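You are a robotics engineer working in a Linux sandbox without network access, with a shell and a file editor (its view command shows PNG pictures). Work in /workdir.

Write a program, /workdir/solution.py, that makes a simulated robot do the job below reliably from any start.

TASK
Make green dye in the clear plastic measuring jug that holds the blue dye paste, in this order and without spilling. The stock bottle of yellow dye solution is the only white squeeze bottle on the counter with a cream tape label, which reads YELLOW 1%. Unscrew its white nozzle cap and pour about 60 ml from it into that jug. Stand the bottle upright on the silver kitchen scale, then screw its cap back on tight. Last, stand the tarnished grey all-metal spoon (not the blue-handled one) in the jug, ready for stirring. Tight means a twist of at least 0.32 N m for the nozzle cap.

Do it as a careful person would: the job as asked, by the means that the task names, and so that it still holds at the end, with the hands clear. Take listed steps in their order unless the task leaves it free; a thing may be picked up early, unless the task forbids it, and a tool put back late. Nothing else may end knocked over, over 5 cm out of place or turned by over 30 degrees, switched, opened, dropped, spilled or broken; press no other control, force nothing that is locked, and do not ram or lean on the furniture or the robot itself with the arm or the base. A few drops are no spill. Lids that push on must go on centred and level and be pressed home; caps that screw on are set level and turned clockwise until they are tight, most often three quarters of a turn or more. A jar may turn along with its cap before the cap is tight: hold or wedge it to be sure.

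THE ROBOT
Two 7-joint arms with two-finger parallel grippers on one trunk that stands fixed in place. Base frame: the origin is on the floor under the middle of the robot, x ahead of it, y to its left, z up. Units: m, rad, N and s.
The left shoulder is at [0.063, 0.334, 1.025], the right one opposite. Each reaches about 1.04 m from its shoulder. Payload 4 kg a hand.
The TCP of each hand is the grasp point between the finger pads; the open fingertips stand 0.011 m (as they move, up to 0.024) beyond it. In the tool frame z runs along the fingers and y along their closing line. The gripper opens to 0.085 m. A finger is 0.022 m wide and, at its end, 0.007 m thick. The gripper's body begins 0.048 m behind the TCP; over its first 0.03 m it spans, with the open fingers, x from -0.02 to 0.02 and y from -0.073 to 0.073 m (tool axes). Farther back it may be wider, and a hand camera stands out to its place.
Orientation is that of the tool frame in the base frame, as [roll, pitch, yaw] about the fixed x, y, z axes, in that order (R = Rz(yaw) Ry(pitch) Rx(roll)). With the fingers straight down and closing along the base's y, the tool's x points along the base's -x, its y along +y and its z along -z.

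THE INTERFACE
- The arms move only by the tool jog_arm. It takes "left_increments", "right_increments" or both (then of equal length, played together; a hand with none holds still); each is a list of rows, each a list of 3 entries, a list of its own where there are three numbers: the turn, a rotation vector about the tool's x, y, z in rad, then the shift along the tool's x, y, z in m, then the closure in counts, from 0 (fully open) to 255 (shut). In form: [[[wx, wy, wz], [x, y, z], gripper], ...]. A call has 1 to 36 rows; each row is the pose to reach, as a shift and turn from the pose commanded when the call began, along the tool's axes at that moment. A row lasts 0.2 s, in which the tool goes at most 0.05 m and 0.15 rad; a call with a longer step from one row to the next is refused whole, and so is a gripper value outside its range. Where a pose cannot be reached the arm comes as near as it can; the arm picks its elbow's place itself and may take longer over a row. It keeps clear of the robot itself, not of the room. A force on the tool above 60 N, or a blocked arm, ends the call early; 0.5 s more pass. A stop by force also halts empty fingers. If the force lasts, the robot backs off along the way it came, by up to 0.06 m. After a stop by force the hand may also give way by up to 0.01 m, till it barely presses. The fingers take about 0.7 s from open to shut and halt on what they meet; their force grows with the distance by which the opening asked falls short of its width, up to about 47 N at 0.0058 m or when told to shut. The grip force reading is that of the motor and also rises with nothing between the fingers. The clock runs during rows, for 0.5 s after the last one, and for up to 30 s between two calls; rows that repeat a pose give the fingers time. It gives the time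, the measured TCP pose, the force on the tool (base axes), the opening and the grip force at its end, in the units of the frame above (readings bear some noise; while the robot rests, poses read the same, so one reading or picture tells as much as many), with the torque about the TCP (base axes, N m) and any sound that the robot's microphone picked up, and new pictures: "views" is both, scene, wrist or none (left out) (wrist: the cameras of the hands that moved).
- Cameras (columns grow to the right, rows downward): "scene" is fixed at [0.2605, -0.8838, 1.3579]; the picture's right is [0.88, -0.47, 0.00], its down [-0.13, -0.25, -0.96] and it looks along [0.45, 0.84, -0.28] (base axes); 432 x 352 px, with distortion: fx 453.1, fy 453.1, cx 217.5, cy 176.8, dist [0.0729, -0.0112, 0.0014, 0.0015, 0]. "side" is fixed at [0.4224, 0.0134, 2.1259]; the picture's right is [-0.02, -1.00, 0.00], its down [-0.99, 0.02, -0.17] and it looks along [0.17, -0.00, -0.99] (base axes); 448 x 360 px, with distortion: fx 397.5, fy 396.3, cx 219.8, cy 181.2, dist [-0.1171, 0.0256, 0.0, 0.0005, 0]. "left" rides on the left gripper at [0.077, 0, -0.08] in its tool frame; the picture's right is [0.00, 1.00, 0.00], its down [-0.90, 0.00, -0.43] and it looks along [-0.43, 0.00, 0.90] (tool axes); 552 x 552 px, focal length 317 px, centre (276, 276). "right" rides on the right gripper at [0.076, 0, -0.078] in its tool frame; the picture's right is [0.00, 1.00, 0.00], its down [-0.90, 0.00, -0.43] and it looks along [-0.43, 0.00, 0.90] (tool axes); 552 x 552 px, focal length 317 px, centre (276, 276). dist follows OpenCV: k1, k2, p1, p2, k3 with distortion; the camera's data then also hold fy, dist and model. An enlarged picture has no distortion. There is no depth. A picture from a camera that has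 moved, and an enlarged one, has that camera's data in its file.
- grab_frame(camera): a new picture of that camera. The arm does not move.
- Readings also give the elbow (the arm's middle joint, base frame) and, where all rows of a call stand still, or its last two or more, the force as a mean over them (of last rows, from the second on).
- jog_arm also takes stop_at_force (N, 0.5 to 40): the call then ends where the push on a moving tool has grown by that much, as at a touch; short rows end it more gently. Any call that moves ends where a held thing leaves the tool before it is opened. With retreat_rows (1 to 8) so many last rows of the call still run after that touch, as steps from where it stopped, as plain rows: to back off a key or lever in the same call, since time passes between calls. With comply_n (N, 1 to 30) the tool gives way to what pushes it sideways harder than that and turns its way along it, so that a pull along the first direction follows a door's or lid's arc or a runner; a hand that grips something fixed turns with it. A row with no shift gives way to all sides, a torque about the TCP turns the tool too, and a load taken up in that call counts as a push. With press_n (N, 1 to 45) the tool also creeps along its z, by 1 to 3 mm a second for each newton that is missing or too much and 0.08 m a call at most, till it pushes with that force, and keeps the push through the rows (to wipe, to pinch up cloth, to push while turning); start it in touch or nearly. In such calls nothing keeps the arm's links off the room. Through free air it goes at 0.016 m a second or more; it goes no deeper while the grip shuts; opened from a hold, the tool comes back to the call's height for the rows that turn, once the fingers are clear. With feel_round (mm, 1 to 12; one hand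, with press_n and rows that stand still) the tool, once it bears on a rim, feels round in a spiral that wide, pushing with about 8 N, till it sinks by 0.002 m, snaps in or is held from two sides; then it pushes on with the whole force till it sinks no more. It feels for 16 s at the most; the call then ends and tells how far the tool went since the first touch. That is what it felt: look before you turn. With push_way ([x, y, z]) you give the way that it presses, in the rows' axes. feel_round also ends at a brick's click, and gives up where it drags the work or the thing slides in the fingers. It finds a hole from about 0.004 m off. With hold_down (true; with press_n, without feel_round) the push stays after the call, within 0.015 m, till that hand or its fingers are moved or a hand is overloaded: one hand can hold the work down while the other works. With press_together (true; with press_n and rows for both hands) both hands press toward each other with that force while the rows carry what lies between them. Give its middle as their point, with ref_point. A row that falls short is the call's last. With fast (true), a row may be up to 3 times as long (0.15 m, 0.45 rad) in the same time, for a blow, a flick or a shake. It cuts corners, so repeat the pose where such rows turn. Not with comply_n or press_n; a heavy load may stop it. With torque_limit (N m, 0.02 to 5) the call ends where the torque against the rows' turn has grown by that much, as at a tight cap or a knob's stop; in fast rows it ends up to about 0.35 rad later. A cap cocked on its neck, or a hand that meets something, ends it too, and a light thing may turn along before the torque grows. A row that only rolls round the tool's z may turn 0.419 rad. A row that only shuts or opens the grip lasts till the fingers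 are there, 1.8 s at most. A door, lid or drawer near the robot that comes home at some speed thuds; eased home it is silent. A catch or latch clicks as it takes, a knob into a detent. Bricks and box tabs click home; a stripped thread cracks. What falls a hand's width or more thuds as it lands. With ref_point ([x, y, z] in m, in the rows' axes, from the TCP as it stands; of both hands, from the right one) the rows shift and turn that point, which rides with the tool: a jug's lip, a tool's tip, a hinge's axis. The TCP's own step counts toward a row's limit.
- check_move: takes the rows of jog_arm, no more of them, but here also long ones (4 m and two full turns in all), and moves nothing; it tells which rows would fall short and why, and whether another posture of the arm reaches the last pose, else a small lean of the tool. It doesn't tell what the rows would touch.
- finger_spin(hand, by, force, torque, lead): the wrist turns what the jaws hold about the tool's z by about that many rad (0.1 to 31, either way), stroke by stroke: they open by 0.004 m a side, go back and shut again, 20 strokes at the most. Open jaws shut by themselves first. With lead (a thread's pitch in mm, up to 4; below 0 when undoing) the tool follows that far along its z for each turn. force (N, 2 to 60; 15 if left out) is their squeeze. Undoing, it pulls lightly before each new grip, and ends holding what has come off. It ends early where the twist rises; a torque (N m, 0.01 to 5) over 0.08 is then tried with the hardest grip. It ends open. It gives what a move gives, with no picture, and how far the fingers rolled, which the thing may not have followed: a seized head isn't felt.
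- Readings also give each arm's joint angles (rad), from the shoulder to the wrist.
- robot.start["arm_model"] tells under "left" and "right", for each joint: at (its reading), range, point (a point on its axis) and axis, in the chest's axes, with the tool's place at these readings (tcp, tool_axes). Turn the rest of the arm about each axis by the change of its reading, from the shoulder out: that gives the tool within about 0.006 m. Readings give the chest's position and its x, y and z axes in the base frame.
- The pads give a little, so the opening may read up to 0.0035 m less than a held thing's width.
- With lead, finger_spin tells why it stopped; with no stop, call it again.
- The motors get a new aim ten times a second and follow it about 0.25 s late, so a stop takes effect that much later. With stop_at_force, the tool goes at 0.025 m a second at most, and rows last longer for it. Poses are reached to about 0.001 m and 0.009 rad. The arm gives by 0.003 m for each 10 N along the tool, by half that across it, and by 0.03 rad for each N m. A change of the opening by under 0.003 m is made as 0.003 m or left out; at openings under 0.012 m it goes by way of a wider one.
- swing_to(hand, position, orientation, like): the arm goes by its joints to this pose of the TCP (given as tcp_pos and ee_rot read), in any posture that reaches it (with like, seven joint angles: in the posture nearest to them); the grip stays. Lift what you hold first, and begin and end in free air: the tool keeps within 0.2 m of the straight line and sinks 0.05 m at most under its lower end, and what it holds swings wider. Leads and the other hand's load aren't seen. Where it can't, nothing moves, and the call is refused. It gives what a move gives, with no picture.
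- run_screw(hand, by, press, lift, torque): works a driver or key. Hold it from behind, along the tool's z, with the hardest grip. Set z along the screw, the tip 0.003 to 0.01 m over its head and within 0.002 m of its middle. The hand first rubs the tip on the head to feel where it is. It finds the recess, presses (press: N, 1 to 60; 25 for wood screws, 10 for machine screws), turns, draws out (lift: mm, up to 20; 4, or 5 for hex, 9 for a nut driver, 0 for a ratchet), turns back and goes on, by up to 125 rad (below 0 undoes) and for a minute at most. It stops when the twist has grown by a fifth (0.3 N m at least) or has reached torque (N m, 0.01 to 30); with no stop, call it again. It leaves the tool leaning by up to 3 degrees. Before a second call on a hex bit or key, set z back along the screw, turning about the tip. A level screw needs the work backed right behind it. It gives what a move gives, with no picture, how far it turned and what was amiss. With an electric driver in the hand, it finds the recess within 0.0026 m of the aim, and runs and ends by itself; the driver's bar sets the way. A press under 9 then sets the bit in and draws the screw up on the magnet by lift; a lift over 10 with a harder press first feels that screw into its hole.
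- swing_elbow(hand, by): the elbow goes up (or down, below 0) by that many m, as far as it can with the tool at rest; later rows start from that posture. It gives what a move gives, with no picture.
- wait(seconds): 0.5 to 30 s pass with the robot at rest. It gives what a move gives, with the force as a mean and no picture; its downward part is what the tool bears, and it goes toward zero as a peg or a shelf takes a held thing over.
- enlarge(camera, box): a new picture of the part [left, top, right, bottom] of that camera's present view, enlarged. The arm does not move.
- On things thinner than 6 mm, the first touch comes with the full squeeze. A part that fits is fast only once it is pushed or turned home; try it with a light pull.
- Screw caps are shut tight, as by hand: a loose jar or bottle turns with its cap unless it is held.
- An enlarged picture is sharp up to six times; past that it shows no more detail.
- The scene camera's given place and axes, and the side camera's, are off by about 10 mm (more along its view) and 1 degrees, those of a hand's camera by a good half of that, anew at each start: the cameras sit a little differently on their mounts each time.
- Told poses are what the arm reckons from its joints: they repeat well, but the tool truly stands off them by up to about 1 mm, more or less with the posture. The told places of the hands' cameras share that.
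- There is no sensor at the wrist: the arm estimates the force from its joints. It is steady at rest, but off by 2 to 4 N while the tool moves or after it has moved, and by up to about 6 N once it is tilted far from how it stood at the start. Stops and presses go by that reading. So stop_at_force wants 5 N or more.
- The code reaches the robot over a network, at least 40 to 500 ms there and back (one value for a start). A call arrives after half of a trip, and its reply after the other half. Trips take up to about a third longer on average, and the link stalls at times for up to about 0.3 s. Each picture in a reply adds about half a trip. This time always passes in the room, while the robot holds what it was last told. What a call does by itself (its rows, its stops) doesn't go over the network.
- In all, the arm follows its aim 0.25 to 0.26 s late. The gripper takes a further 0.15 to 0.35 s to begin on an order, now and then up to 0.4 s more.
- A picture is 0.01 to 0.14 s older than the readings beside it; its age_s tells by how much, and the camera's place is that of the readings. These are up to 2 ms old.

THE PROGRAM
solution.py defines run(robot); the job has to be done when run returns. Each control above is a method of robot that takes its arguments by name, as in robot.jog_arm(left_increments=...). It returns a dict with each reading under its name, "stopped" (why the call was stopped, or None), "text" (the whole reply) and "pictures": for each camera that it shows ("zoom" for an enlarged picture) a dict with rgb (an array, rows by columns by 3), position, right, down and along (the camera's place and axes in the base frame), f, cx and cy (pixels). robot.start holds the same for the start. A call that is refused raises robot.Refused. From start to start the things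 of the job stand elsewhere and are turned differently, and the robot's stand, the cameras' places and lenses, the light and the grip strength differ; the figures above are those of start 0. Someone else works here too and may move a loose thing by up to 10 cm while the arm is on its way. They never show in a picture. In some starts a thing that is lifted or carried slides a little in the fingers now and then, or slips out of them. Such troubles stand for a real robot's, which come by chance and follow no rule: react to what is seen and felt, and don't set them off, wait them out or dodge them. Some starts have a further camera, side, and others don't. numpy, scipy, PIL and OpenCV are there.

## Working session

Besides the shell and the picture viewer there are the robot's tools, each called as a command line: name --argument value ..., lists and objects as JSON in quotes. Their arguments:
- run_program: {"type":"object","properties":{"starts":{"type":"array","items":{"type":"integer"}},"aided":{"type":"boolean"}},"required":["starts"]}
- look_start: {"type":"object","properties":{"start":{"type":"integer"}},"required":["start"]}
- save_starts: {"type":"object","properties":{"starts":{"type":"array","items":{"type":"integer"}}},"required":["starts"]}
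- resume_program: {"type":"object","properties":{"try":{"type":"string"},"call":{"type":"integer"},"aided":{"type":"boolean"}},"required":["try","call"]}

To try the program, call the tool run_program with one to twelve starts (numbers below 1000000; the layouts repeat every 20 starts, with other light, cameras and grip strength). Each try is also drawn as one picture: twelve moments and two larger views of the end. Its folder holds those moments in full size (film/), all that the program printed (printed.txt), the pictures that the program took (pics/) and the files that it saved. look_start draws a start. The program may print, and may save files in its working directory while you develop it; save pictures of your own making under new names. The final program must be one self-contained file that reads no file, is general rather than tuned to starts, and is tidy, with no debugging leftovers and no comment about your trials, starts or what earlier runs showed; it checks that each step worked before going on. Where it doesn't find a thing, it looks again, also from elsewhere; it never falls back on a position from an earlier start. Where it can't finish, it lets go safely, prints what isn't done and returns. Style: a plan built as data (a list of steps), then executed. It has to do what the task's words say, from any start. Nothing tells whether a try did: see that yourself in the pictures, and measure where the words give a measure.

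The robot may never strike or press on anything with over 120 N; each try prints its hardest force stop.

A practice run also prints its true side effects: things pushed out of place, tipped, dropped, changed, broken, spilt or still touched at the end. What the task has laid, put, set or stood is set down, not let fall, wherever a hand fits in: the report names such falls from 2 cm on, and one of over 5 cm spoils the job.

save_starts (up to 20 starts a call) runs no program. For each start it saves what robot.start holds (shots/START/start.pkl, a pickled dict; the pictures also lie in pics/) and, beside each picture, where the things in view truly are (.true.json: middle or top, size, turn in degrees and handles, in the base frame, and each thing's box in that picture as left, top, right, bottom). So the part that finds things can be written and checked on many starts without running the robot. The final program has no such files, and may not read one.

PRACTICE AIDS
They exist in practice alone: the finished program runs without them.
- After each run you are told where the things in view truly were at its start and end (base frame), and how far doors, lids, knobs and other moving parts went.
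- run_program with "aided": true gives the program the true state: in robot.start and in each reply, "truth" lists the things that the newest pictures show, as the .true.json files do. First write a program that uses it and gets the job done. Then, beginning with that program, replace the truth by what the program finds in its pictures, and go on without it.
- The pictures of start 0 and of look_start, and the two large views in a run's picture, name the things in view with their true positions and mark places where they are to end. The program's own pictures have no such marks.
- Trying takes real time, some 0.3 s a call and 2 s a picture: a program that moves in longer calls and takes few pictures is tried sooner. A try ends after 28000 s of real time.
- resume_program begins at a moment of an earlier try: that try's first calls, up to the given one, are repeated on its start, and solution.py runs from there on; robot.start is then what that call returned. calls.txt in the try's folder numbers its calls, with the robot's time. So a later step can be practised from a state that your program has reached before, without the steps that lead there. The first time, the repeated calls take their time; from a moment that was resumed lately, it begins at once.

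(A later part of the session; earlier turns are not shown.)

run_program --starts '[1300,1405,1513,1614,1715,1816,1917,2018,2119,2202,2307,2410]'

```text
start 1300: the program ran to its end; ended at 378 s after 169 calls; force stops 0; side effects: none; picture: runs/024_start1300/film.png
truly, at the start (base frame, m): dye stock bottle middle [0.744, -0.221, 0.981], turned -11.0 degrees; plastic measuring jug middle [0.665, -0.011, 0.956], turned -149.0 degrees; kitchen scale pan top [0.748, -0.35, 0.918], turned -90.0 degrees; tarnished spoon middle [0.665, 0.417, 0.904], turned -87.0 degrees; mixing jug top [0.65, -0.02, 0.904], turned -149.0 degrees; blue-handled spoon middle [0.662, 0.205, 0.906], turned 73.0 degrees
truly, at the end (base frame, m): dye stock bottle middle [0.738, -0.353, 0.999], turned -46.0 degrees; plastic measuring jug middle [0.665, -0.011, 0.956], turned -149.0 degrees; kitchen scale pan top [0.748, -0.35, 0.918], turned -90.0 degrees; tarnished spoon middle [0.655, -0.041, 0.979], turned 104.0 degrees; mixing jug top [0.65, -0.02, 0.904], turned -149.0 degrees; nozzle cap middle [0.738, -0.353, 1.086], turned 4.0 degrees; blue-handled spoon middle [0.662, 0.205, 0.906], turned 73.0 degrees; ringed tablespoon measure middle [0.698, 0.044, 0.905], turned 166.0 degrees; kitchen scale tare button middle [0.644, -0.405, 0.919], slid to -0.0 (shut 0.0, open 0.002); teaspoon measure middle [0.732, 0.065, 0.902], turned 97.0 degrees; kitchen scale middle [0.73, -0.35, 0.909], turned -90.0 degrees; spoon ring middle [0.753, 0.042, 0.912], turned to -0.0 degrees (shut -40.0, open 40.0); eighth-teaspoon measure middle [0.803, 0.06, 0.903], turned to -0.0 degrees (shut -70.0, open 70.0); half-teaspoon measure middle [0.811, -0.013, 0.902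], turned 40.0 degrees
truly, parts that move: kitchen scale tare button slides from 0 (shut) to 2 (open) mm: -0 at the start, -0 to -0 on the way, -0 at the end; dial turns from 0 (shut) to 355 (open) degrees: 0 at the start, 0 to 0 on the way, 0 at the end; eighth-teaspoon measure turns from -70 (shut) to 70 (open) degrees: -0 at the start, -0 to -0 on the way, -0 at the end; spoon ring turns from -40 (shut) to 40 (open) degrees: -0 at the start, -0 to -0 on the way, -0 at the end
find the bottle, jug, scale and spoon
take hold of the stock bottle
unscrew its cap
pour 60 ml into the jug
the bottle held 148 ml and now holds 92 ml
stand the bottle on the scale
screw its cap on tight
let go of the bottle
pick up the grey spoon
stand the spoon in the jug
take the hands clear
done, with about 57 ml poured

start 1405: the program ran to its end; ended at 366 s after 163 calls; force stops 0; side effects: none; picture: runs/024_start1405/film.png
truly, at the start (base frame, m): dye stock bottle middle [0.707, -0.204, 0.981], turned 115.0 degrees; plastic measuring jug middle [0.665, -0.011, 0.956], turned -149.0 degrees; kitchen scale pan top [0.748, -0.35, 0.918], turned -90.0 degrees; tarnished spoon middle [0.66, 0.378, 0.904], turned -90.0 degrees; mixing jug top [0.65, -0.02, 0.904], turned -149.0 degrees; nozzle cap middle [0.707, -0.204, 1.068], turned 115.0 degrees; blue-handled spoon middle [0.662, 0.205, 0.906], turned 73.0 degrees; ringed tablespoon measure middle [0.698, 0.044, 0.905], turned 166.0 degrees
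truly, at the end (base frame, m): dye stock bottle middle [0.739, -0.351, 0.999], turned 82.0 degrees; plastic measuring jug middle [0.665, -0.011, 0.956], turned -149.0 degrees; kitchen scale pan top [0.748, -0.35, 0.918], turned -90.0 degrees; tarnished spoon middle [0.655, -0.041, 0.979], turned 105.0 degrees; mixing jug top [0.65, -0.02, 0.904], turned -149.0 degrees; nozzle cap middle [0.739, -0.351, 1.086], turned 132.0 degrees; blue-handled spoon middle [0.662, 0.205, 0.906], turned 73.0 degrees; ringed tablespoon measure middle [0.698, 0.044, 0.905], turned 166.0 degrees; kitchen scale tare button middle [0.644, -0.405, 0.919], slid to -0.0 (shut 0.0, open 0.002); teaspoon measure middle [0.732, 0.065, 0.902], turned 97.0 degrees; kitchen scale middle [0.73, -0.35, 0.909], turned -90.0 degrees; spoon ring middle [0.753, 0.042, 0.912], turned to -0.0 degrees (shut -40.0, open 40.0); eighth-teaspoon measure middle [0.803, 0.06, 0.903], turned to -0.0 degrees (shut -70.0, open 70.0); half-teaspoon measure middle [0.811, -0.013, 0.902], turned 40.0 degrees
truly, parts that move: kitchen scale tare button slides from 0 (shut) to 2 (open) mm: -0 at the start, -0 to -0 on the way, -0 at the end; dial turns from 0 (shut) to 355 (open) degrees: 0 at the start, 0 to 0 on the way, 0 at the end; eighth-teaspoon measure turns from -70 (shut) to 70 (open) degrees: -0 at the start, -0 to -0 on the way, -0 at the end; spoon ring turns from -40 (shut) to 40 (open) degrees: -0 at the start, -0 to -0 on the way, -0 at the end
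find the bottle, jug, scale and spoon
take hold of the stock bottle
unscrew its cap
pour 60 ml into the jug
the bottle held 143 ml and now holds 85 ml
stand the bottle on the scale
screw its cap on tight
let go of the bottle
pick up the grey spoon
stand the spoon in the jug
take the hands clear
done, with about 58 ml poured

start 1513: the program ran to its end; ended at 368 s after 163 calls; force stops 0; side effects: none; picture: runs/024_start1513/film.png
truly, at the start (base frame, m): dye stock bottle middle [0.722, -0.159, 0.981], turned -14.0 degrees; plastic measuring jug middle [0.615, -0.011, 0.956], turned -149.0 degrees; kitchen scale pan top [0.698, -0.35, 0.918], turned -90.0 degrees; tarnished spoon middle [0.599, 0.425, 0.904], turned -112.0 degrees; mixing jug top [0.6, -0.02, 0.904], turned -149.0 degrees; blue-handled spoon middle [0.612, 0.205, 0.906], turned 73.0 degrees; ringed tablespoon measure middle [0.648, 0.044, 0.905], turned 166.0 degrees
truly, at the end (base frame, m): dye stock bottle middle [0.69, -0.352, 0.999], turned -68.0 degrees; plastic measuring jug middle [0.615, -0.011, 0.956], turned -149.0 degrees; kitchen scale pan top [0.698, -0.35, 0.918], turned -90.0 degrees; tarnished spoon middle [0.605, -0.041, 0.979], turned 102.0 degrees; mixing jug top [0.6, -0.02, 0.904], turned -149.0 degrees; nozzle cap middle [0.69, -0.352, 1.086], turned -3.0 degrees; ringed tablespoon measure middle [0.648, 0.044, 0.905], turned 166.0 degrees; blue-handled spoon middle [0.612, 0.205, 0.906], turned 73.0 degrees; kitchen scale tare button middle [0.594, -0.405, 0.919], slid to -0.0 (shut 0.0, open 0.002); teaspoon measure middle [0.682, 0.065, 0.902], turned 97.0 degrees; spoon ring middle [0.703, 0.042, 0.912], turned to -0.0 degrees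 (shut -40.0, open 40.0); kitchen scale middle [0.68, -0.35, 0.909], turned -90.0 degrees; eighth-teaspoon measure middle [0.753, 0.06, 0.903], turned to -0.0 degrees (shut -70.0, open 70.0); half-teaspoon measure middle [0.761, -0.013, 0.902], turned 40.0 degrees; squeeze bottle middle [0.851, 0.181, 0.981], turned -70.0 degrees; glass measuring cup middle [0.744, 0.362, 0.943], turned -50.0 degrees
truly, parts that move: dial turns from 0 (shut) to 355 (open) degrees: 0 at the start, 0 to 0 on the way, 0 at the end; kitchen scale tare button slides from 0 (shut) to 2 (open) mm: -0 at the start, -0 to -0 on the way, -0 at the end; spoon ring turns from -40 (shut) to 40 (open) degrees: -0 at the start, -0 to -0 on the way, -0 at the end; eighth-teaspoon measure turns from -70 (shut) to 70 (open) degrees: -0 at the start, -0 to -0 on the way, -0 at the end
find the bottle, jug, scale and spoon
take hold of the stock bottle
unscrew its cap
pour 60 ml into the jug
the bottle held 141 ml and now holds 82 ml
stand the bottle on the scale
screw its cap on tight
let go of the bottle
pick up the grey spoon
stand the spoon in the jug
take the hands clear
done, with about 58 ml poured

start 1614: the program ran to its end; ended at 388 s after 169 calls; force stops 0; side effects: none; picture: runs/024_start1614/film.png
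truly, at the start (base frame, m): dye stock bottle middle [0.63, -0.207, 0.981], turned -15.0 degrees; plastic measuring jug middle [0.615, -0.011, 0.956], turned -149.0 degrees; kitchen scale pan top [0.698, -0.35, 0.918], turned -90.0 degrees; tarnished spoon middle [0.594, 0.477, 0.904], turned 95.0 degrees; mixing jug top [0.6, -0.02, 0.904], turned -149.0 degrees; nozzle cap middle [0.63, -0.207, 1.068], turned -15.0 degrees; blue-handled spoon middle [0.612, 0.205, 0.906], turned 73.0 degrees; ringed tablespoon measure middle [0.648, 0.044, 0.905], turned 166.0 degrees
truly, at the end (base frame, m): dye stock bottle middle [0.688, -0.353, 0.999], turned -57.0 degrees; plastic measuring jug middle [0.615, -0.011, 0.956], turned -149.0 degrees; kitchen scale pan top [0.698, -0.35, 0.918], turned -90.0 degrees; tarnished spoon middle [0.605, -0.041, 0.979], turned 105.0 degrees; mixing jug top [0.6, -0.02, 0.904], turned -149.0 degrees; nozzle cap middle [0.688, -0.353, 1.086], turned -11.0 degrees; ringed tablespoon measure middle [0.648, 0.044, 0.905], turned 166.0 degrees; blue-handled spoon middle [0.612, 0.205, 0.906], turned 73.0 degrees; kitchen scale tare button middle [0.594, -0.405, 0.919], slid to -0.0 (shut 0.0, open 0.002); teaspoon measure middle [0.682, 0.065, 0.902], turned 97.0 degrees; spoon ring middle [0.703, 0.042, 0.912], turned to -0.0 degrees (shut -40.0, open 40.0); kitchen scale middle [0.68, -0.35, 0.909], turned -90.0 degrees; eighth-teaspoon measure middle [0.753, 0.06, 0.903], turned to -0.0 degrees (shut -70.0, open 70.0); half-teaspoon measure middle [0.761, -0.013, 0.902], turned 40.0 degrees; squeeze bottle middle [0.851, 0.181, 0.981], turned -70.0 degrees; glass measuring cup middle [0.744, 0.362, 0.943], turned -50.0 degrees
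truly, parts that move: dial turns from 0 (shut) to 355 (open) degrees: 0 at the start, 0 to 0 on the way, 0 at the end; kitchen scale tare button slides from 0 (shut) to 2 (open) mm: -0 at the start, -0 to -0 on the way, -0 at the end; spoon ring turns from -40 (shut) to 40 (open) degrees: -0 at the start, -0 to -0 on the way, -0 at the end; eighth-teaspoon measure turns from -70 (shut) to 70 (open) degrees: -0 at the start, -0 to -0 on the way, -0 at the end
find the bottle, jug, scale and spoon
take hold of the stock bottle
unscrew its cap
pour 60 ml into the jug
the bottle held 140 ml and now holds 82 ml
stand the bottle on the scale
screw its cap on tight
let go of the bottle
pick up the grey spoon
stand the spoon in the jug
take the hands clear
done, with about 58 ml poured

start 1715: the program ran to its end; ended at 337 s after 163 calls; force stops 0; side effects: none; picture: runs/024_start1715/film.png
truly, at the start (base frame, m): dye stock bottle middle [0.661, -0.188, 0.981], turned 67.0 degrees; plastic measuring jug middle [0.615, -0.011, 0.956], turned -149.0 degrees; kitchen scale pan top [0.698, -0.35, 0.918], turned -90.0 degrees; tarnished spoon middle [0.609, 0.463, 0.904], turned 97.0 degrees; mixing jug top [0.6, -0.02, 0.904], turned -149.0 degrees; nozzle cap middle [0.661, -0.188, 1.068], turned 67.0 degrees; blue-handled spoon middle [0.612, 0.205, 0.906], turned 73.0 degrees; ringed tablespoon measure middle [0.648, 0.044, 0.905], turned 166.0 degrees
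truly, at the end (base frame, m): dye stock bottle middle [0.687, -0.35, 0.999], turned 33.0 degrees; plastic measuring jug middle [0.615, -0.011, 0.956], turned -149.0 degrees; kitchen scale pan top [0.698, -0.35, 0.918], turned -90.0 degrees; tarnished spoon middle [0.605, -0.041, 0.979], turned 105.0 degrees; mixing jug top [0.6, -0.02, 0.904], turned -149.0 degrees; nozzle cap middle [0.687, -0.35, 1.086], turned 82.0 degrees; ringed tablespoon measure middle [0.648, 0.044, 0.905], turned 166.0 degrees; blue-handled spoon middle [0.612, 0.205, 0.906], turned 73.0 degrees; kitchen scale tare button middle [0.594, -0.405, 0.919], slid to -0.0 (shut 0.0, open 0.002); teaspoon measure middle [0.682, 0.065, 0.902], turned 97.0 degrees; spoon ring middle [0.703, 0.042, 0.912], turned to -0.0 degrees (shut -40.0, open 40.0); kitchen scale middle [0.68, -0.35, 0.909], turned -90.0 degrees; eighth-teaspoon measure middle [0.753, 0.06, 0.903], turned to -0.0 degrees (shut -70.0, open 70.0); half-teaspoon measure middle [0.761, -0.013, 0.902], turned 40.0 degrees; squeeze bottle middle [0.851, 0.181, 0.981], turned -70.0 degrees; glass measuring cup middle [0.744, 0.362, 0.943], turned -50.0 degrees
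truly, parts that move: kitchen scale tare button slides from 0 (shut) to 2 (open) mm: -0 at the start, -0 to -0 on the way, -0 at the end; dial turns from 0 (shut) to 355 (open) degrees: 0 at the start, 0 to 0 on the way, 0 at the end; spoon ring turns from -40 (shut) to 40 (open) degrees: -0 at the start, -0 to -0 on the way, -0 at the end; eighth-teaspoon measure turns from -70 (shut) to 70 (open) degrees: -0 at the start, -0 to -0 on the way, -0 at the end
find the bottle, jug, scale and spoon
take hold of the stock bottle
unscrew its cap
pour 60 ml into the jug
the bottle held 141 ml and now holds 82 ml
stand the bottle on the scale
screw its cap on tight
let go of the bottle
pick up the grey spoon
stand the spoon in the jug
take the hands clear
done, with about 60 ml poured

start 1816: the program ran to its end; ended at 390 s after 163 calls; force stops 0; side effects: none; picture: runs/024_start1816/film.png
truly, at the start (base frame, m): dye stock bottle middle [0.665, -0.163, 0.981], turned 173.0 degrees; plastic measuring jug middle [0.665, -0.011, 0.956], turned -149.0 degrees; kitchen scale pan top [0.748, -0.35, 0.918], turned -90.0 degrees; tarnished spoon middle [0.66, 0.378, 0.904], turned -90.0 degrees; mixing jug top [0.65, -0.02, 0.904], turned -149.0 degrees; nozzle cap middle [0.665, -0.163, 1.068], turned 173.0 degrees; blue-handled spoon middle [0.662, 0.205, 0.906], turned 73.0 degrees
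truly, at the end (base frame, m): dye stock bottle middle [0.739, -0.353, 0.999], turned 123.0 degrees; plastic measuring jug middle [0.665, -0.011, 0.956], turned -149.0 degrees; kitchen scale pan top [0.748, -0.35, 0.918], turned -90.0 degrees; tarnished spoon middle [0.656, -0.041, 0.979], turned 103.0 degrees; mixing jug top [0.65, -0.02, 0.904], turned -149.0 degrees; nozzle cap middle [0.739, -0.353, 1.086], turned -170.0 degrees; blue-handled spoon middle [0.662, 0.205, 0.906], turned 73.0 degrees; ringed tablespoon measure middle [0.698, 0.044, 0.905], turned 166.0 degrees; kitchen scale tare button middle [0.644, -0.405, 0.919], slid to -0.0 (shut 0.0, open 0.002); teaspoon measure middle [0.732, 0.065, 0.902], turned 97.0 degrees; kitchen scale middle [0.73, -0.35, 0.909], turned -90.0 degrees; spoon ring middle [0.753, 0.042, 0.912], turned to -0.0 degrees (shut -40.0, open 40.0); eighth-teaspoon measure middle [0.803, 0.06, 0.903], turned to -0.0 degrees (shut -70.0, open 70.0); half-teaspoon measure middle [0.811, -0.013, 0.902], turned 40.0 degrees
truly, parts that move: dial turns from 0 (shut) to 355 (open) degrees: 0 at the start, 0 to 0 on the way, 0 at the end; kitchen scale tare button slides from 0 (shut) to 2 (open) mm: -0 at the start, -0 to -0 on the way, -0 at the end; spoon ring turns from -40 (shut) to 40 (open) degrees: -0 at the start, -0 to -0 on the way, -0 at the end; eighth-teaspoon measure turns from -70 (shut) to 70 (open) degrees: -0 at the start, -0 to -0 on the way, -0 at the end
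find the bottle, jug, scale and spoon
take hold of the stock bottle
unscrew its cap
pour 60 ml into the jug
the bottle held 138 ml and now holds 78 ml
stand the bottle on the scale
screw its cap on tight
let go of the bottle
pick up the grey spoon
stand the spoon in the jug
take the hands clear
done, with about 60 ml poured

start 1917: the program ran to its end; ended at 356 s after 165 calls; force stops 0; side effects: none; picture: runs/024_start1917/film.png
truly, at the start (base frame, m): dye stock bottle middle [0.724, -0.183, 0.981], turned 38.0 degrees; plastic measuring jug middle [0.615, -0.011, 0.956], turned -149.0 degrees; kitchen scale pan top [0.698, -0.35, 0.918], turned -90.0 degrees; tarnished spoon middle [0.622, 0.455, 0.904], turned 94.0 degrees; mixing jug top [0.6, -0.02, 0.904], turned -149.0 degrees; blue-handled spoon middle [0.612, 0.205, 0.906], turned 73.0 degrees; nozzle cap middle [0.723, -0.183, 1.068], turned 38.0 degrees; ringed tablespoon measure middle [0.648, 0.044, 0.905], turned 166.0 degrees
truly, at the end (base frame, m): dye stock bottle middle [0.69, -0.349, 0.999], turned 3.0 degrees; plastic measuring jug middle [0.615, -0.011, 0.956], turned -149.0 degrees; kitchen scale pan top [0.698, -0.35, 0.918], turned -90.0 degrees; tarnished spoon middle [0.606, -0.041, 0.979], turned 104.0 degrees; mixing jug top [0.6, -0.02, 0.904], turned -149.0 degrees; nozzle cap middle [0.69, -0.349, 1.086], turned 55.0 degrees; ringed tablespoon measure middle [0.648, 0.044, 0.905], turned 166.0 degrees; blue-handled spoon middle [0.612, 0.205, 0.906], turned 73.0 degrees; kitchen scale tare button middle [0.594, -0.405, 0.919], slid to -0.0 (shut 0.0, open 0.002); teaspoon measure middle [0.682, 0.065, 0.902], turned 97.0 degrees;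 spoon ring middle [0.703, 0.042, 0.912], turned to -0.0 degrees (shut -40.0, open 40.0); kitchen scale middle [0.68, -0.35, 0.909], turned -90.0 degrees; eighth-teaspoon measure middle [0.753, 0.06, 0.903], turned to -0.0 degrees (shut -70.0, open 70.0); half-teaspoon measure middle [0.761, -0.013, 0.902], turned 40.0 degrees; squeeze bottle middle [0.851, 0.181, 0.981], turned -70.0 degrees; glass measuring cup middle [0.744, 0.362, 0.943], turned -50.0 degrees
truly, parts that move: kitchen scale tare button slides from 0 (shut) to 2 (open) mm: -0 at the start, -0 to -0 on the way, -0 at the end; dial turns from 0 (shut) to 355 (open) degrees: 0 at the start, 0 to 0 on the way, 0 at the end; spoon ring turns from -40 (shut) to 40 (open) degrees: -0 at the start, -0 to -0 on the way, -0 at the end; eighth-teaspoon measure turns from -70 (shut) to 70 (open) degrees: -0 at the start, -0 to -0 on the way, -0 at the end
find the bottle, jug, scale and spoon
take hold of the stock bottle
unscrew its cap
pour 60 ml into the jug
the bottle held 176 ml and now holds 116 ml
stand the bottle on the scale
screw its cap on tight
let go of the bottle
pick up the grey spoon
stand the spoon in the jug
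take the hands clear
done, with about 60 ml poured

start 2018: the program ran to its end; ended at 359 s after 163 calls; force stops 0; side effects: none; picture: runs/024_start2018/film.png
truly, at the start (base frame, m): dye stock bottle middle [0.668, -0.175, 0.981], turned 73.0 degrees; plastic measuring jug middle [0.615, -0.011, 0.956], turned -149.0 degrees; kitchen scale pan top [0.698, -0.35, 0.918], turned -90.0 degrees; tarnished spoon middle [0.631, 0.446, 0.904], turned -98.0 degrees; mixing jug top [0.6, -0.02, 0.904], turned -149.0 degrees; nozzle cap middle [0.668, -0.175, 1.068], turned 73.0 degrees; blue-handled spoon middle [0.612, 0.205, 0.906], turned 73.0 degrees; ringed tablespoon measure middle [0.648, 0.044, 0.905], turned 166.0 degrees
truly, at the end (base frame, m): dye stock bottle middle [0.686, -0.348, 0.999], turned 27.0 degrees; plastic measuring jug middle [0.615, -0.01, 0.956], turned -149.0 degrees; kitchen scale pan top [0.698, -0.35, 0.918], turned -90.0 degrees; tarnished spoon middle [0.604, -0.04, 0.979], turned 105.0 degrees; mixing jug top [0.6, -0.019, 0.904], turned -149.0 degrees; nozzle cap middle [0.686, -0.348, 1.086], turned 86.0 degrees; ringed tablespoon measure middle [0.648, 0.044, 0.905], turned 166.0 degrees; blue-handled spoon middle [0.612, 0.205, 0.906], turned 73.0 degrees; kitchen scale tare button middle [0.594, -0.405, 0.919], slid to -0.0 (shut 0.0, open 0.002); teaspoon measure middle [0.682, 0.065, 0.902], turned 97.0 degrees; spoon ring middle [0.703, 0.042, 0.912], turned to -0.0 degrees (shut -40.0, open 40.0); kitchen scale middle [0.68, -0.35, 0.909], turned -90.0 degrees; eighth-teaspoon measure middle [0.753, 0.06, 0.903], turned to -0.0 degrees (shut -70.0, open 70.0); half-teaspoon measure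 middle [0.761, -0.013, 0.902], turned 40.0 degrees; squeeze bottle middle [0.851, 0.181, 0.981], turned -70.0 degrees; glass measuring cup middle [0.744, 0.362, 0.943], turned -50.0 degrees
truly, parts that move: kitchen scale tare button slides from 0 (shut) to 2 (open) mm: -0 at the start, -0 to -0 on the way, -0 at the end; dial turns from 0 (shut) to 355 (open) degrees: 0 at the start, 0 to 0 on the way, 0 at the end; spoon ring turns from -40 (shut) to 40 (open) degrees: -0 at the start, -0 to -0 on the way, -0 at the end; eighth-teaspoon measure turns from -70 (shut) to 70 (open) degrees: -0 at the start, -0 to -0 on the way, -0 at the end
find the bottle, jug, scale and spoon
take hold of the stock bottle
unscrew its cap
pour 60 ml into the jug
the bottle held 162 ml and now holds 104 ml
stand the bottle on the scale
screw its cap on tight
let go of the bottle
pick up the grey spoon
stand the spoon in the jug
take the hands clear
done, with about 58 ml poured

start 2119: the program ran to its end; ended at 346 s after 163 calls; force stops 0; side effects: none; picture: runs/024_start2119/film.png
truly, at the start (base frame, m): dye stock bottle middle [0.745, -0.202, 0.981], turned 91.0 degrees; plastic measuring jug middle [0.665, -0.061, 0.956], turned -149.0 degrees; kitchen scale pan top [0.748, -0.4, 0.918], turned -90.0 degrees; tarnished spoon middle [0.66, 0.328, 0.904], turned -90.0 degrees; mixing jug top [0.65, -0.07, 0.904], turned -149.0 degrees; blue-handled spoon middle [0.662, 0.155, 0.906], turned 73.0 degrees; ringed tablespoon measure middle [0.698, -0.006, 0.905], turned 166.0 degrees
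truly, at the end (base frame, m): dye stock bottle middle [0.741, -0.403, 0.999], turned 34.0 degrees; plastic measuring jug middle [0.665, -0.061, 0.956], turned -149.0 degrees; kitchen scale pan top [0.748, -0.4, 0.918], turned -90.0 degrees; tarnished spoon middle [0.656, -0.091, 0.979], turned 104.0 degrees; mixing jug top [0.65, -0.07, 0.904], turned -149.0 degrees; nozzle cap middle [0.741, -0.403, 1.086], turned 100.0 degrees; blue-handled spoon middle [0.662, 0.155, 0.906], turned 73.0 degrees; kitchen scale tare button middle [0.644, -0.455, 0.919], slid to -0.0 (shut 0.0, open 0.002); ringed tablespoon measure middle [0.698, -0.006, 0.905], turned 166.0 degrees; teaspoon measure middle [0.732, 0.015, 0.902], turned 97.0 degrees; kitchen scale middle [0.73, -0.4, 0.909], turned -90.0 degrees; spoon ring middle [0.753, -0.008, 0.912], turned to -0.0 degrees (shut -40.0, open 40.0); eighth-teaspoon measure middle [0.803, 0.01, 0.903], turned to -0.0 degrees (shut -70.0, open 70.0); glass measuring cup middle [0.794, 0.312, 0.943], turned -50.0 degrees
truly, parts that move: kitchen scale tare button slides from 0 (shut) to 2 (open) mm: -0 at the start, -0 to -0 on the way, -0 at the end; dial turns from 0 (shut) to 355 (open) degrees: 0 at the start, 0 to 0 on the way, 0 at the end; eighth-teaspoon measure turns from -70 (shut) to 70 (open) degrees: -0 at the start, -0 to -0 on the way, -0 at the end; spoon ring turns from -40 (shut) to 40 (open) degrees: -0 at the start, -0 to -0 on the way, -0 at the end
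find the bottle, jug, scale and spoon
take hold of the stock bottle
unscrew its cap
pour 60 ml into the jug
the bottle held 175 ml and now holds 112 ml
stand the bottle on the scale
screw its cap on tight
let go of the bottle
pick up the grey spoon
stand the spoon in the jug
take the hands clear
done, with about 62 ml poured

start 2202: the program ran to its end; ended at 342 s after 169 calls; force stops 0; side effects: none; picture: runs/024_start2202/film.png
truly, at the start (base frame, m): dye stock bottle middle [0.761, -0.251, 0.981], turned 115.0 degrees; plastic measuring jug middle [0.665, -0.061, 0.956], turned -149.0 degrees; kitchen scale pan top [0.748, -0.4, 0.918], turned -90.0 degrees; tarnished spoon middle [0.659, 0.404, 0.904], turned 89.0 degrees; mixing jug top [0.65, -0.07, 0.904], turned -149.0 degrees; blue-handled spoon middle [0.662, 0.155, 0.906], turned 73.0 degrees; ringed tablespoon measure middle [0.698, -0.006, 0.905], turned 166.0 degrees
truly, at the end (base frame, m): dye stock bottle middle [0.736, -0.399, 0.999], turned 78.0 degrees; plastic measuring jug middle [0.665, -0.061, 0.956], turned -149.0 degrees; kitchen scale pan top [0.748, -0.4, 0.918], turned -90.0 degrees; tarnished spoon middle [0.654, -0.091, 0.979], turned 105.0 degrees; mixing jug top [0.65, -0.07, 0.904], turned -149.0 degrees; nozzle cap middle [0.736, -0.399, 1.086], turned 129.0 degrees; blue-handled spoon middle [0.662, 0.155, 0.906], turned 73.0 degrees; kitchen scale tare button middle [0.644, -0.455, 0.919], slid to -0.0 (shut 0.0, open 0.002); ringed tablespoon measure middle [0.698, -0.006, 0.905], turned 166.0 degrees; teaspoon measure middle [0.732, 0.015, 0.902], turned 97.0 degrees; kitchen scale middle [0.73, -0.4, 0.909], turned -90.0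 degrees; spoon ring middle [0.753, -0.008, 0.912], turned to -0.0 degrees (shut -40.0, open 40.0); eighth-teaspoon measure middle [0.803, 0.01, 0.903], turned to -0.0 degrees (shut -70.0, open 70.0)
truly, parts that move: kitchen scale tare button slides from 0 (shut) to 2 (open) mm: -0 at the start, -0 to -0 on the way, -0 at the end; dial turns from 0 (shut) to 355 (open) degrees: 0 at the start, 0 to 0 on the way, 0 at the end; eighth-teaspoon measure turns from -70 (shut) to 70 (open) degrees: -0 at the start, -0 to -0 on the way, -0 at the end; spoon ring turns from -40 (shut) to 40 (open) degrees: -0 at the start, -0 to -0 on the way, -0 at the end
find the bottle, jug, scale and spoon
take hold of the stock bottle
unscrew its cap
pour 60 ml into the jug
the bottle held 156 ml and now holds 97 ml
stand the bottle on the scale
screw its cap on tight
let go of the bottle
pick up the grey spoon
stand the spoon in the jug
take the hands clear
done, with about 59 ml poured

start 2307: the program ran to its end; ended at 402 s after 163 calls; force stops 0; side effects: none; picture: runs/024_start2307/film.png
truly, at the start (base frame, m): dye stock bottle middle [0.583, -0.156, 0.981], turned -46.0 degrees; plastic measuring jug middle [0.615, -0.011, 0.956], turned -149.0 degrees; kitchen scale pan top [0.698, -0.35, 0.918], turned -90.0 degrees; tarnished spoon middle [0.61, 0.378, 0.904], turned -90.0 degrees; mixing jug top [0.6, -0.02, 0.904], turned -149.0 degrees; nozzle cap middle [0.583, -0.156, 1.068], turned -46.0 degrees; blue-handled spoon middle [0.612, 0.205, 0.906], turned 73.0 degrees; ringed tablespoon measure middle [0.648, 0.044, 0.905], turned 166.0 degrees; teaspoon measure middle [0.682, 0.065, 0.902], turned 97.0 degrees
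truly, at the end (base frame, m): dye stock bottle middle [0.69, -0.352, 0.999], turned -86.0 degrees; plastic measuring jug middle [0.615, -0.011, 0.956], turned -149.0 degrees; kitchen scale pan top [0.698, -0.35, 0.918], turned -90.0 degrees; tarnished spoon middle [0.606, -0.041, 0.979], turned 103.0 degrees; mixing jug top [0.6, -0.02, 0.904], turned -149.0 degrees; nozzle cap middle [0.69, -0.352, 1.086], turned -46.0 degrees; ringed tablespoon measure middle [0.648, 0.044, 0.905], turned 166.0 degrees; blue-handled spoon middle [0.612, 0.205, 0.906], turned 73.0 degrees; kitchen scale tare button middle [0.594, -0.405, 0.919], slid to -0.0 (shut 0.0, open 0.002); teaspoon measure middle [0.682, 0.065, 0.902], turned 97.0 degrees; spoon ring middle [0.703, 0.042, 0.912], turned to -0.0 degrees (shut -40.0, open 40.0); kitchen scale middle [0.68, -0.35, 0.909], turned -90.0 degrees; eighth-teaspoon measure middle [0.753, 0.06, 0.903], turned to -0.0 degrees (shut -70.0, open 70.0); half-teaspoon measure middle [0.761, -0.013, 0.902], turned 40.0 degrees; squeeze bottle middle [0.851, 0.181, 0.981], turned -70.0 degrees; glass measuring cup middle [0.744, 0.362, 0.943], turned -50.0 degrees
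truly, parts that move: kitchen scale tare button slides from 0 (shut) to 2 (open) mm: -0 at the start, -0 to -0 on the way, -0 at the end; dial turns from 0 (shut) to 355 (open) degrees: 0 at the start, 0 to 0 on the way, 0 at the end; spoon ring turns from -40 (shut) to 40 (open) degrees: -0 at the start, -0 to -0 on the way, -0 at the end; eighth-teaspoon measure turns from -70 (shut) to 70 (open) degrees: -0 at the start, -0 to -0 on the way, -0 at the end
find the bottle, jug, scale and spoon
take hold of the stock bottle
unscrew its cap
pour 60 ml into the jug
the bottle held 142 ml and now holds 87 ml
stand the bottle on the scale
screw its cap on tight
let go of the bottle
pick up the grey spoon
stand the spoon in the jug
take the hands clear
done, with about 56 ml poured

start 2410: the program ran to its end; ended at 360 s after 163 calls; force stops 0; side effects: none; picture: runs/024_start2410/film.png
truly, at the start (base frame, m): dye stock bottle middle [0.66, -0.105, 0.981], turned 6.0 degrees; plastic measuring jug middle [0.665, 0.039, 0.956], turned -149.0 degrees; kitchen scale pan top [0.748, -0.3, 0.918], turned -90.0 degrees; tarnished spoon middle [0.644, 0.469, 0.904], turned -63.0 degrees; mixing jug top [0.65, 0.03, 0.904], turned -149.0 degrees; nozzle cap middle [0.66, -0.105, 1.068], turned 6.0 degrees
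truly, at the end (base frame, m): dye stock bottle middle [0.735, -0.298, 0.999], turned -44.0 degrees; plastic measuring jug middle [0.665, 0.039, 0.956], turned -149.0 degrees; kitchen scale pan top [0.748, -0.3, 0.918], turned -90.0 degrees; tarnished spoon middle [0.655, 0.009, 0.979], turned 104.0 degrees; mixing jug top [0.65, 0.03, 0.904], turned -149.0 degrees; nozzle cap middle [0.735, -0.298, 1.086], turned 16.0 degrees; kitchen scale tare button middle [0.644, -0.355, 0.919], slid to -0.0 (shut 0.0, open 0.002); ringed tablespoon measure middle [0.698, 0.094, 0.905], turned 166.0 degrees; blue-handled spoon middle [0.662, 0.255, 0.906], turned 73.0 degrees; kitchen scale middle [0.73, -0.3, 0.909], turned -90.0 degrees; teaspoon measure middle [0.732, 0.115, 0.902], turned 97.0 degrees; eighth-teaspoon measure middle [0.803, 0.11, 0.903], turned to -0.0 degrees (shut -70.0, open 70.0); half-teaspoon measure middle [0.811, 0.037, 0.902], turned 40.0 degrees
truly, parts that move: kitchen scale tare button slides from 0 (shut) to 2 (open) mm: -0 at the start, -0 to -0 on the way, -0 at the end; dial turns from 0 (shut) to 355 (open) degrees: 0 at the start, 0 to 0 on the way, 0 at the end; eighth-teaspoon measure turns from -70 (shut) to 70 (open) degrees: -0 at the start, -0 to -0 on the way, -0 at the end; spoon ring turns from -40 (shut) to 40 (open) degrees: -0 at the start, -0 to -0 on the way, -0 at the end
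find the bottle, jug, scale and spoon
take hold of the stock bottle
unscrew its cap
pour 60 ml into the jug
the bottle held 148 ml and now holds 88 ml
stand the bottle on the scale
screw its cap on tight
let go of the bottle
pick up the grey spoon
stand the spoon in the jug
take the hands clear
done, with about 60 ml poured
```

```bash
cd /workdir; ls runs/024_start1300/film; python -c "
from PIL import Image
print(Image.open('runs/024_start1300/film.png').size)"
```

```text
00_0s.png
01_28s.png
02_52s.png
03_87s.png
04_113s.png
05_136s.png
06_166s.png
07_196s.png
08_234s.png
09_277s.png
10_330s.png
11_378s.png
(1280, 1000)
```

View /workdir/runs/024_start1300/film.png

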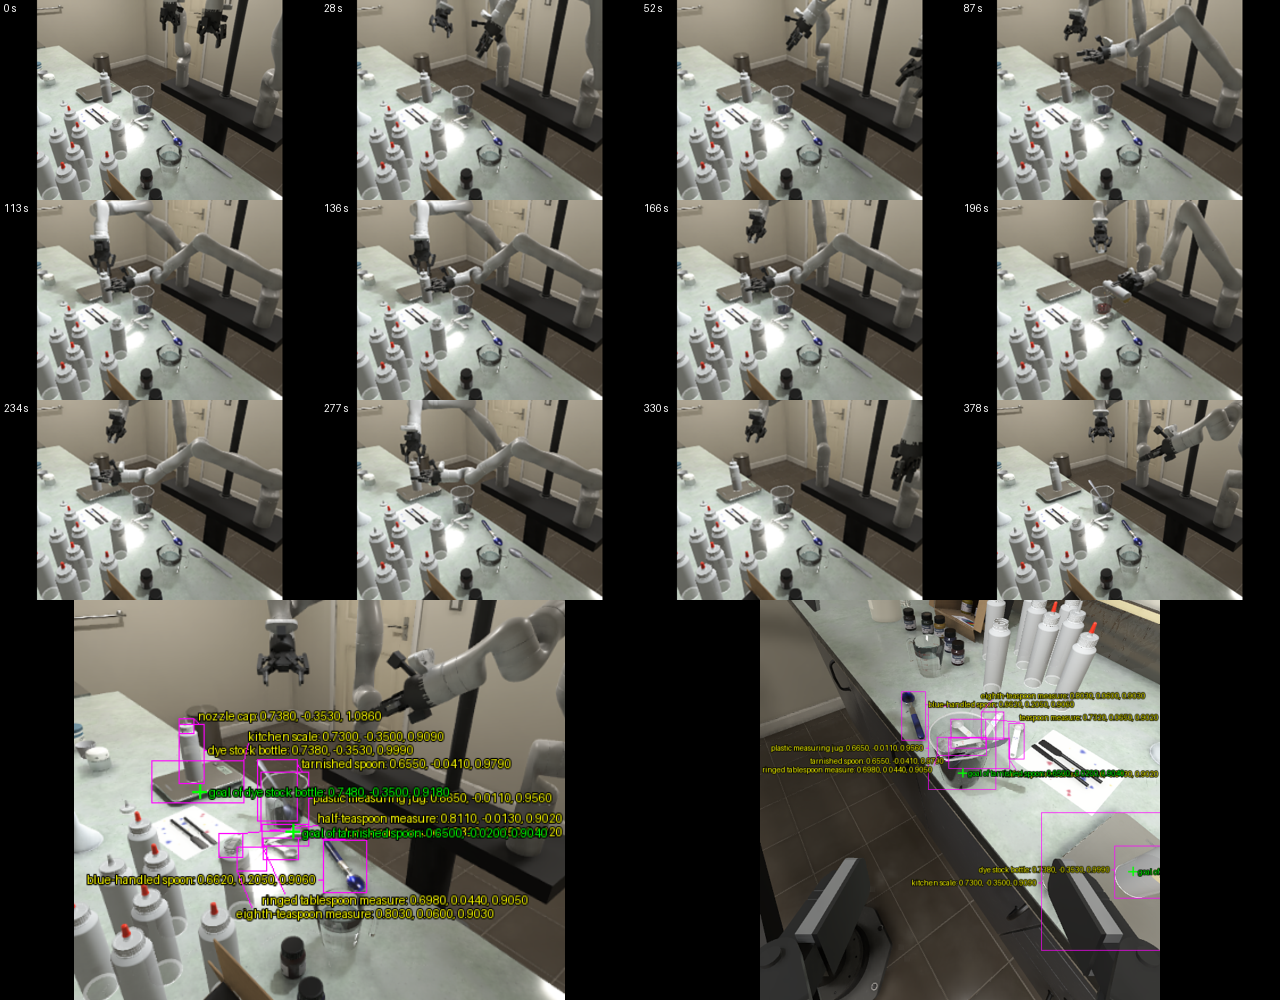

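```bash
cd /workdir; python - <<'EOF'
from PIL import Image, ImageDraw
import glob
tags=sorted(glob.glob('runs/024_start*'))
W=Image.new('RGB',(4*400,3*380))
for i,t in enumerate(tags):
    im=Image.open(sorted(glob.glob(t+'/film/*'))[-1]).convert('RGB')
    if i==0: print(im.size)
    w,h=im.size
    im=im.crop((int(w*.08),int(h*.05),int(w*.78),int(h*.85))).resize((400,380),Image.LANCZOS)
    ImageDraw.Draw(im).text((4,4),t[-4:],fill='yellow')
    W.paste(im,(i%4*400,i//4*380))
W.save('/tmp/ends24.png')
EOF
sed -n 118,170p runs/024_start1300/calls.txt | cut -c1-200; ls runs/024_start1300/pics | tr '\n' ' '
```

```text
(640, 400)
118 285.1 s jog_arm
119 288.2 s jog_arm
120 289.2 s jog_arm
121 291.2 s jog_arm
122 296.7 s jog_arm
123 299.8 s jog_arm
124 301.1 s jog_arm
125 303.7 s jog_arm
126 304.6 s jog_arm
127 306.7 s jog_arm
128 307.9 s jog_arm
129 309.4 s jog_arm
130 309.6 s grab_frame
131 311.1 s jog_arm
132 313.2 s jog_arm
133 316.6 s swing_to
134 318.5 s jog_arm
135 320.2 s jog_arm
136 320.4 s grab_frame
137 322.5 s jog_arm
138 330.1 s swing_to
139 332.2 s jog_arm
140 332.4 s grab_frame
141 334.4 s jog_arm
142 334.6 s grab_frame
143 336.9 s jog_arm
144 338.6 s jog_arm
145 340.1 s jog_arm
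146 341.9 s jog_arm
147 345.4 s jog_arm
148 347.4 s swing_to
149 347.6 s grab_frame
150 356.7 s swing_to
151 358.6 s jog_arm
152 358.8 s grab_frame
153 359.2 s grab_frame
154 359.6 s grab_frame
155 361.9 s jog_arm
156 362.1 s grab_frame
157 362.4 s grab_frame
158 364.4 s jog_arm
159 364.6 s grab_frame
160 364.9 s grab_frame
161 367.2 s jog_arm
162 368.7 s jog_arm
163 370.8 s jog_arm
164 371.0 s grab_frame
165 371.3 s grab_frame
166 373.3 s jog_arm
167 375.4 s jog_arm
168 376.7 s jog_arm
169 378.2 s jog_arm
000_left.json 000_left.png 000_right.json 000_right.png 000_scene.json 000_scene.png 000_side.json 000_side.png 003_right.json 003_right.png 005_right.json 005_right.png 008_left.json 008_left.png 011_left.json 011_left.png 014_left.json 014_left.png 016_left.json 016_left.png 019_left.json 019_left.png 022_right.json 022_right.png 024_right.json 024_right.png 027_right.json 027_right.png 033_left.json 033_left.png 035_left.json 035_left.png 039_left.json 039_left.png 043_right.json 043_right.png 073_right.json 073_right.png 076_left.json 076_left.png 080_left.json 080_left.png 082_left.json 082_left.png 085_right.json 085_right.png 088_left.json 088_left.png 090_left.json 090_left.png 092_right.json 092_right.png 098_left.json 098_left.png 101_right.json 101_right.png 103_left.json 103_left.png 105_left.json 105_left.png 106_right.json 106_right.png 109_left.json 109_left.png 114_left.json 114_left.png 118_left.json 118_left.png 121_right.json 121_right.png 126_left.json 126_left.png 158_left.json 158_left.png 165_left.json 165_left.png 170_left.json 170_left.png 172_left.json 172_left.png 179_right.json 179_right.png 183_right.json 183_right.png 184_left.json 184_left.png 185_right.json 185_right.png 187_left.json 187_left.png 188_right.json 188_right.png 190_left.json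 190_left.png 191_right.json 191_right.png 196_left.json 196_left.png 197_right.json 197_right.png 
```

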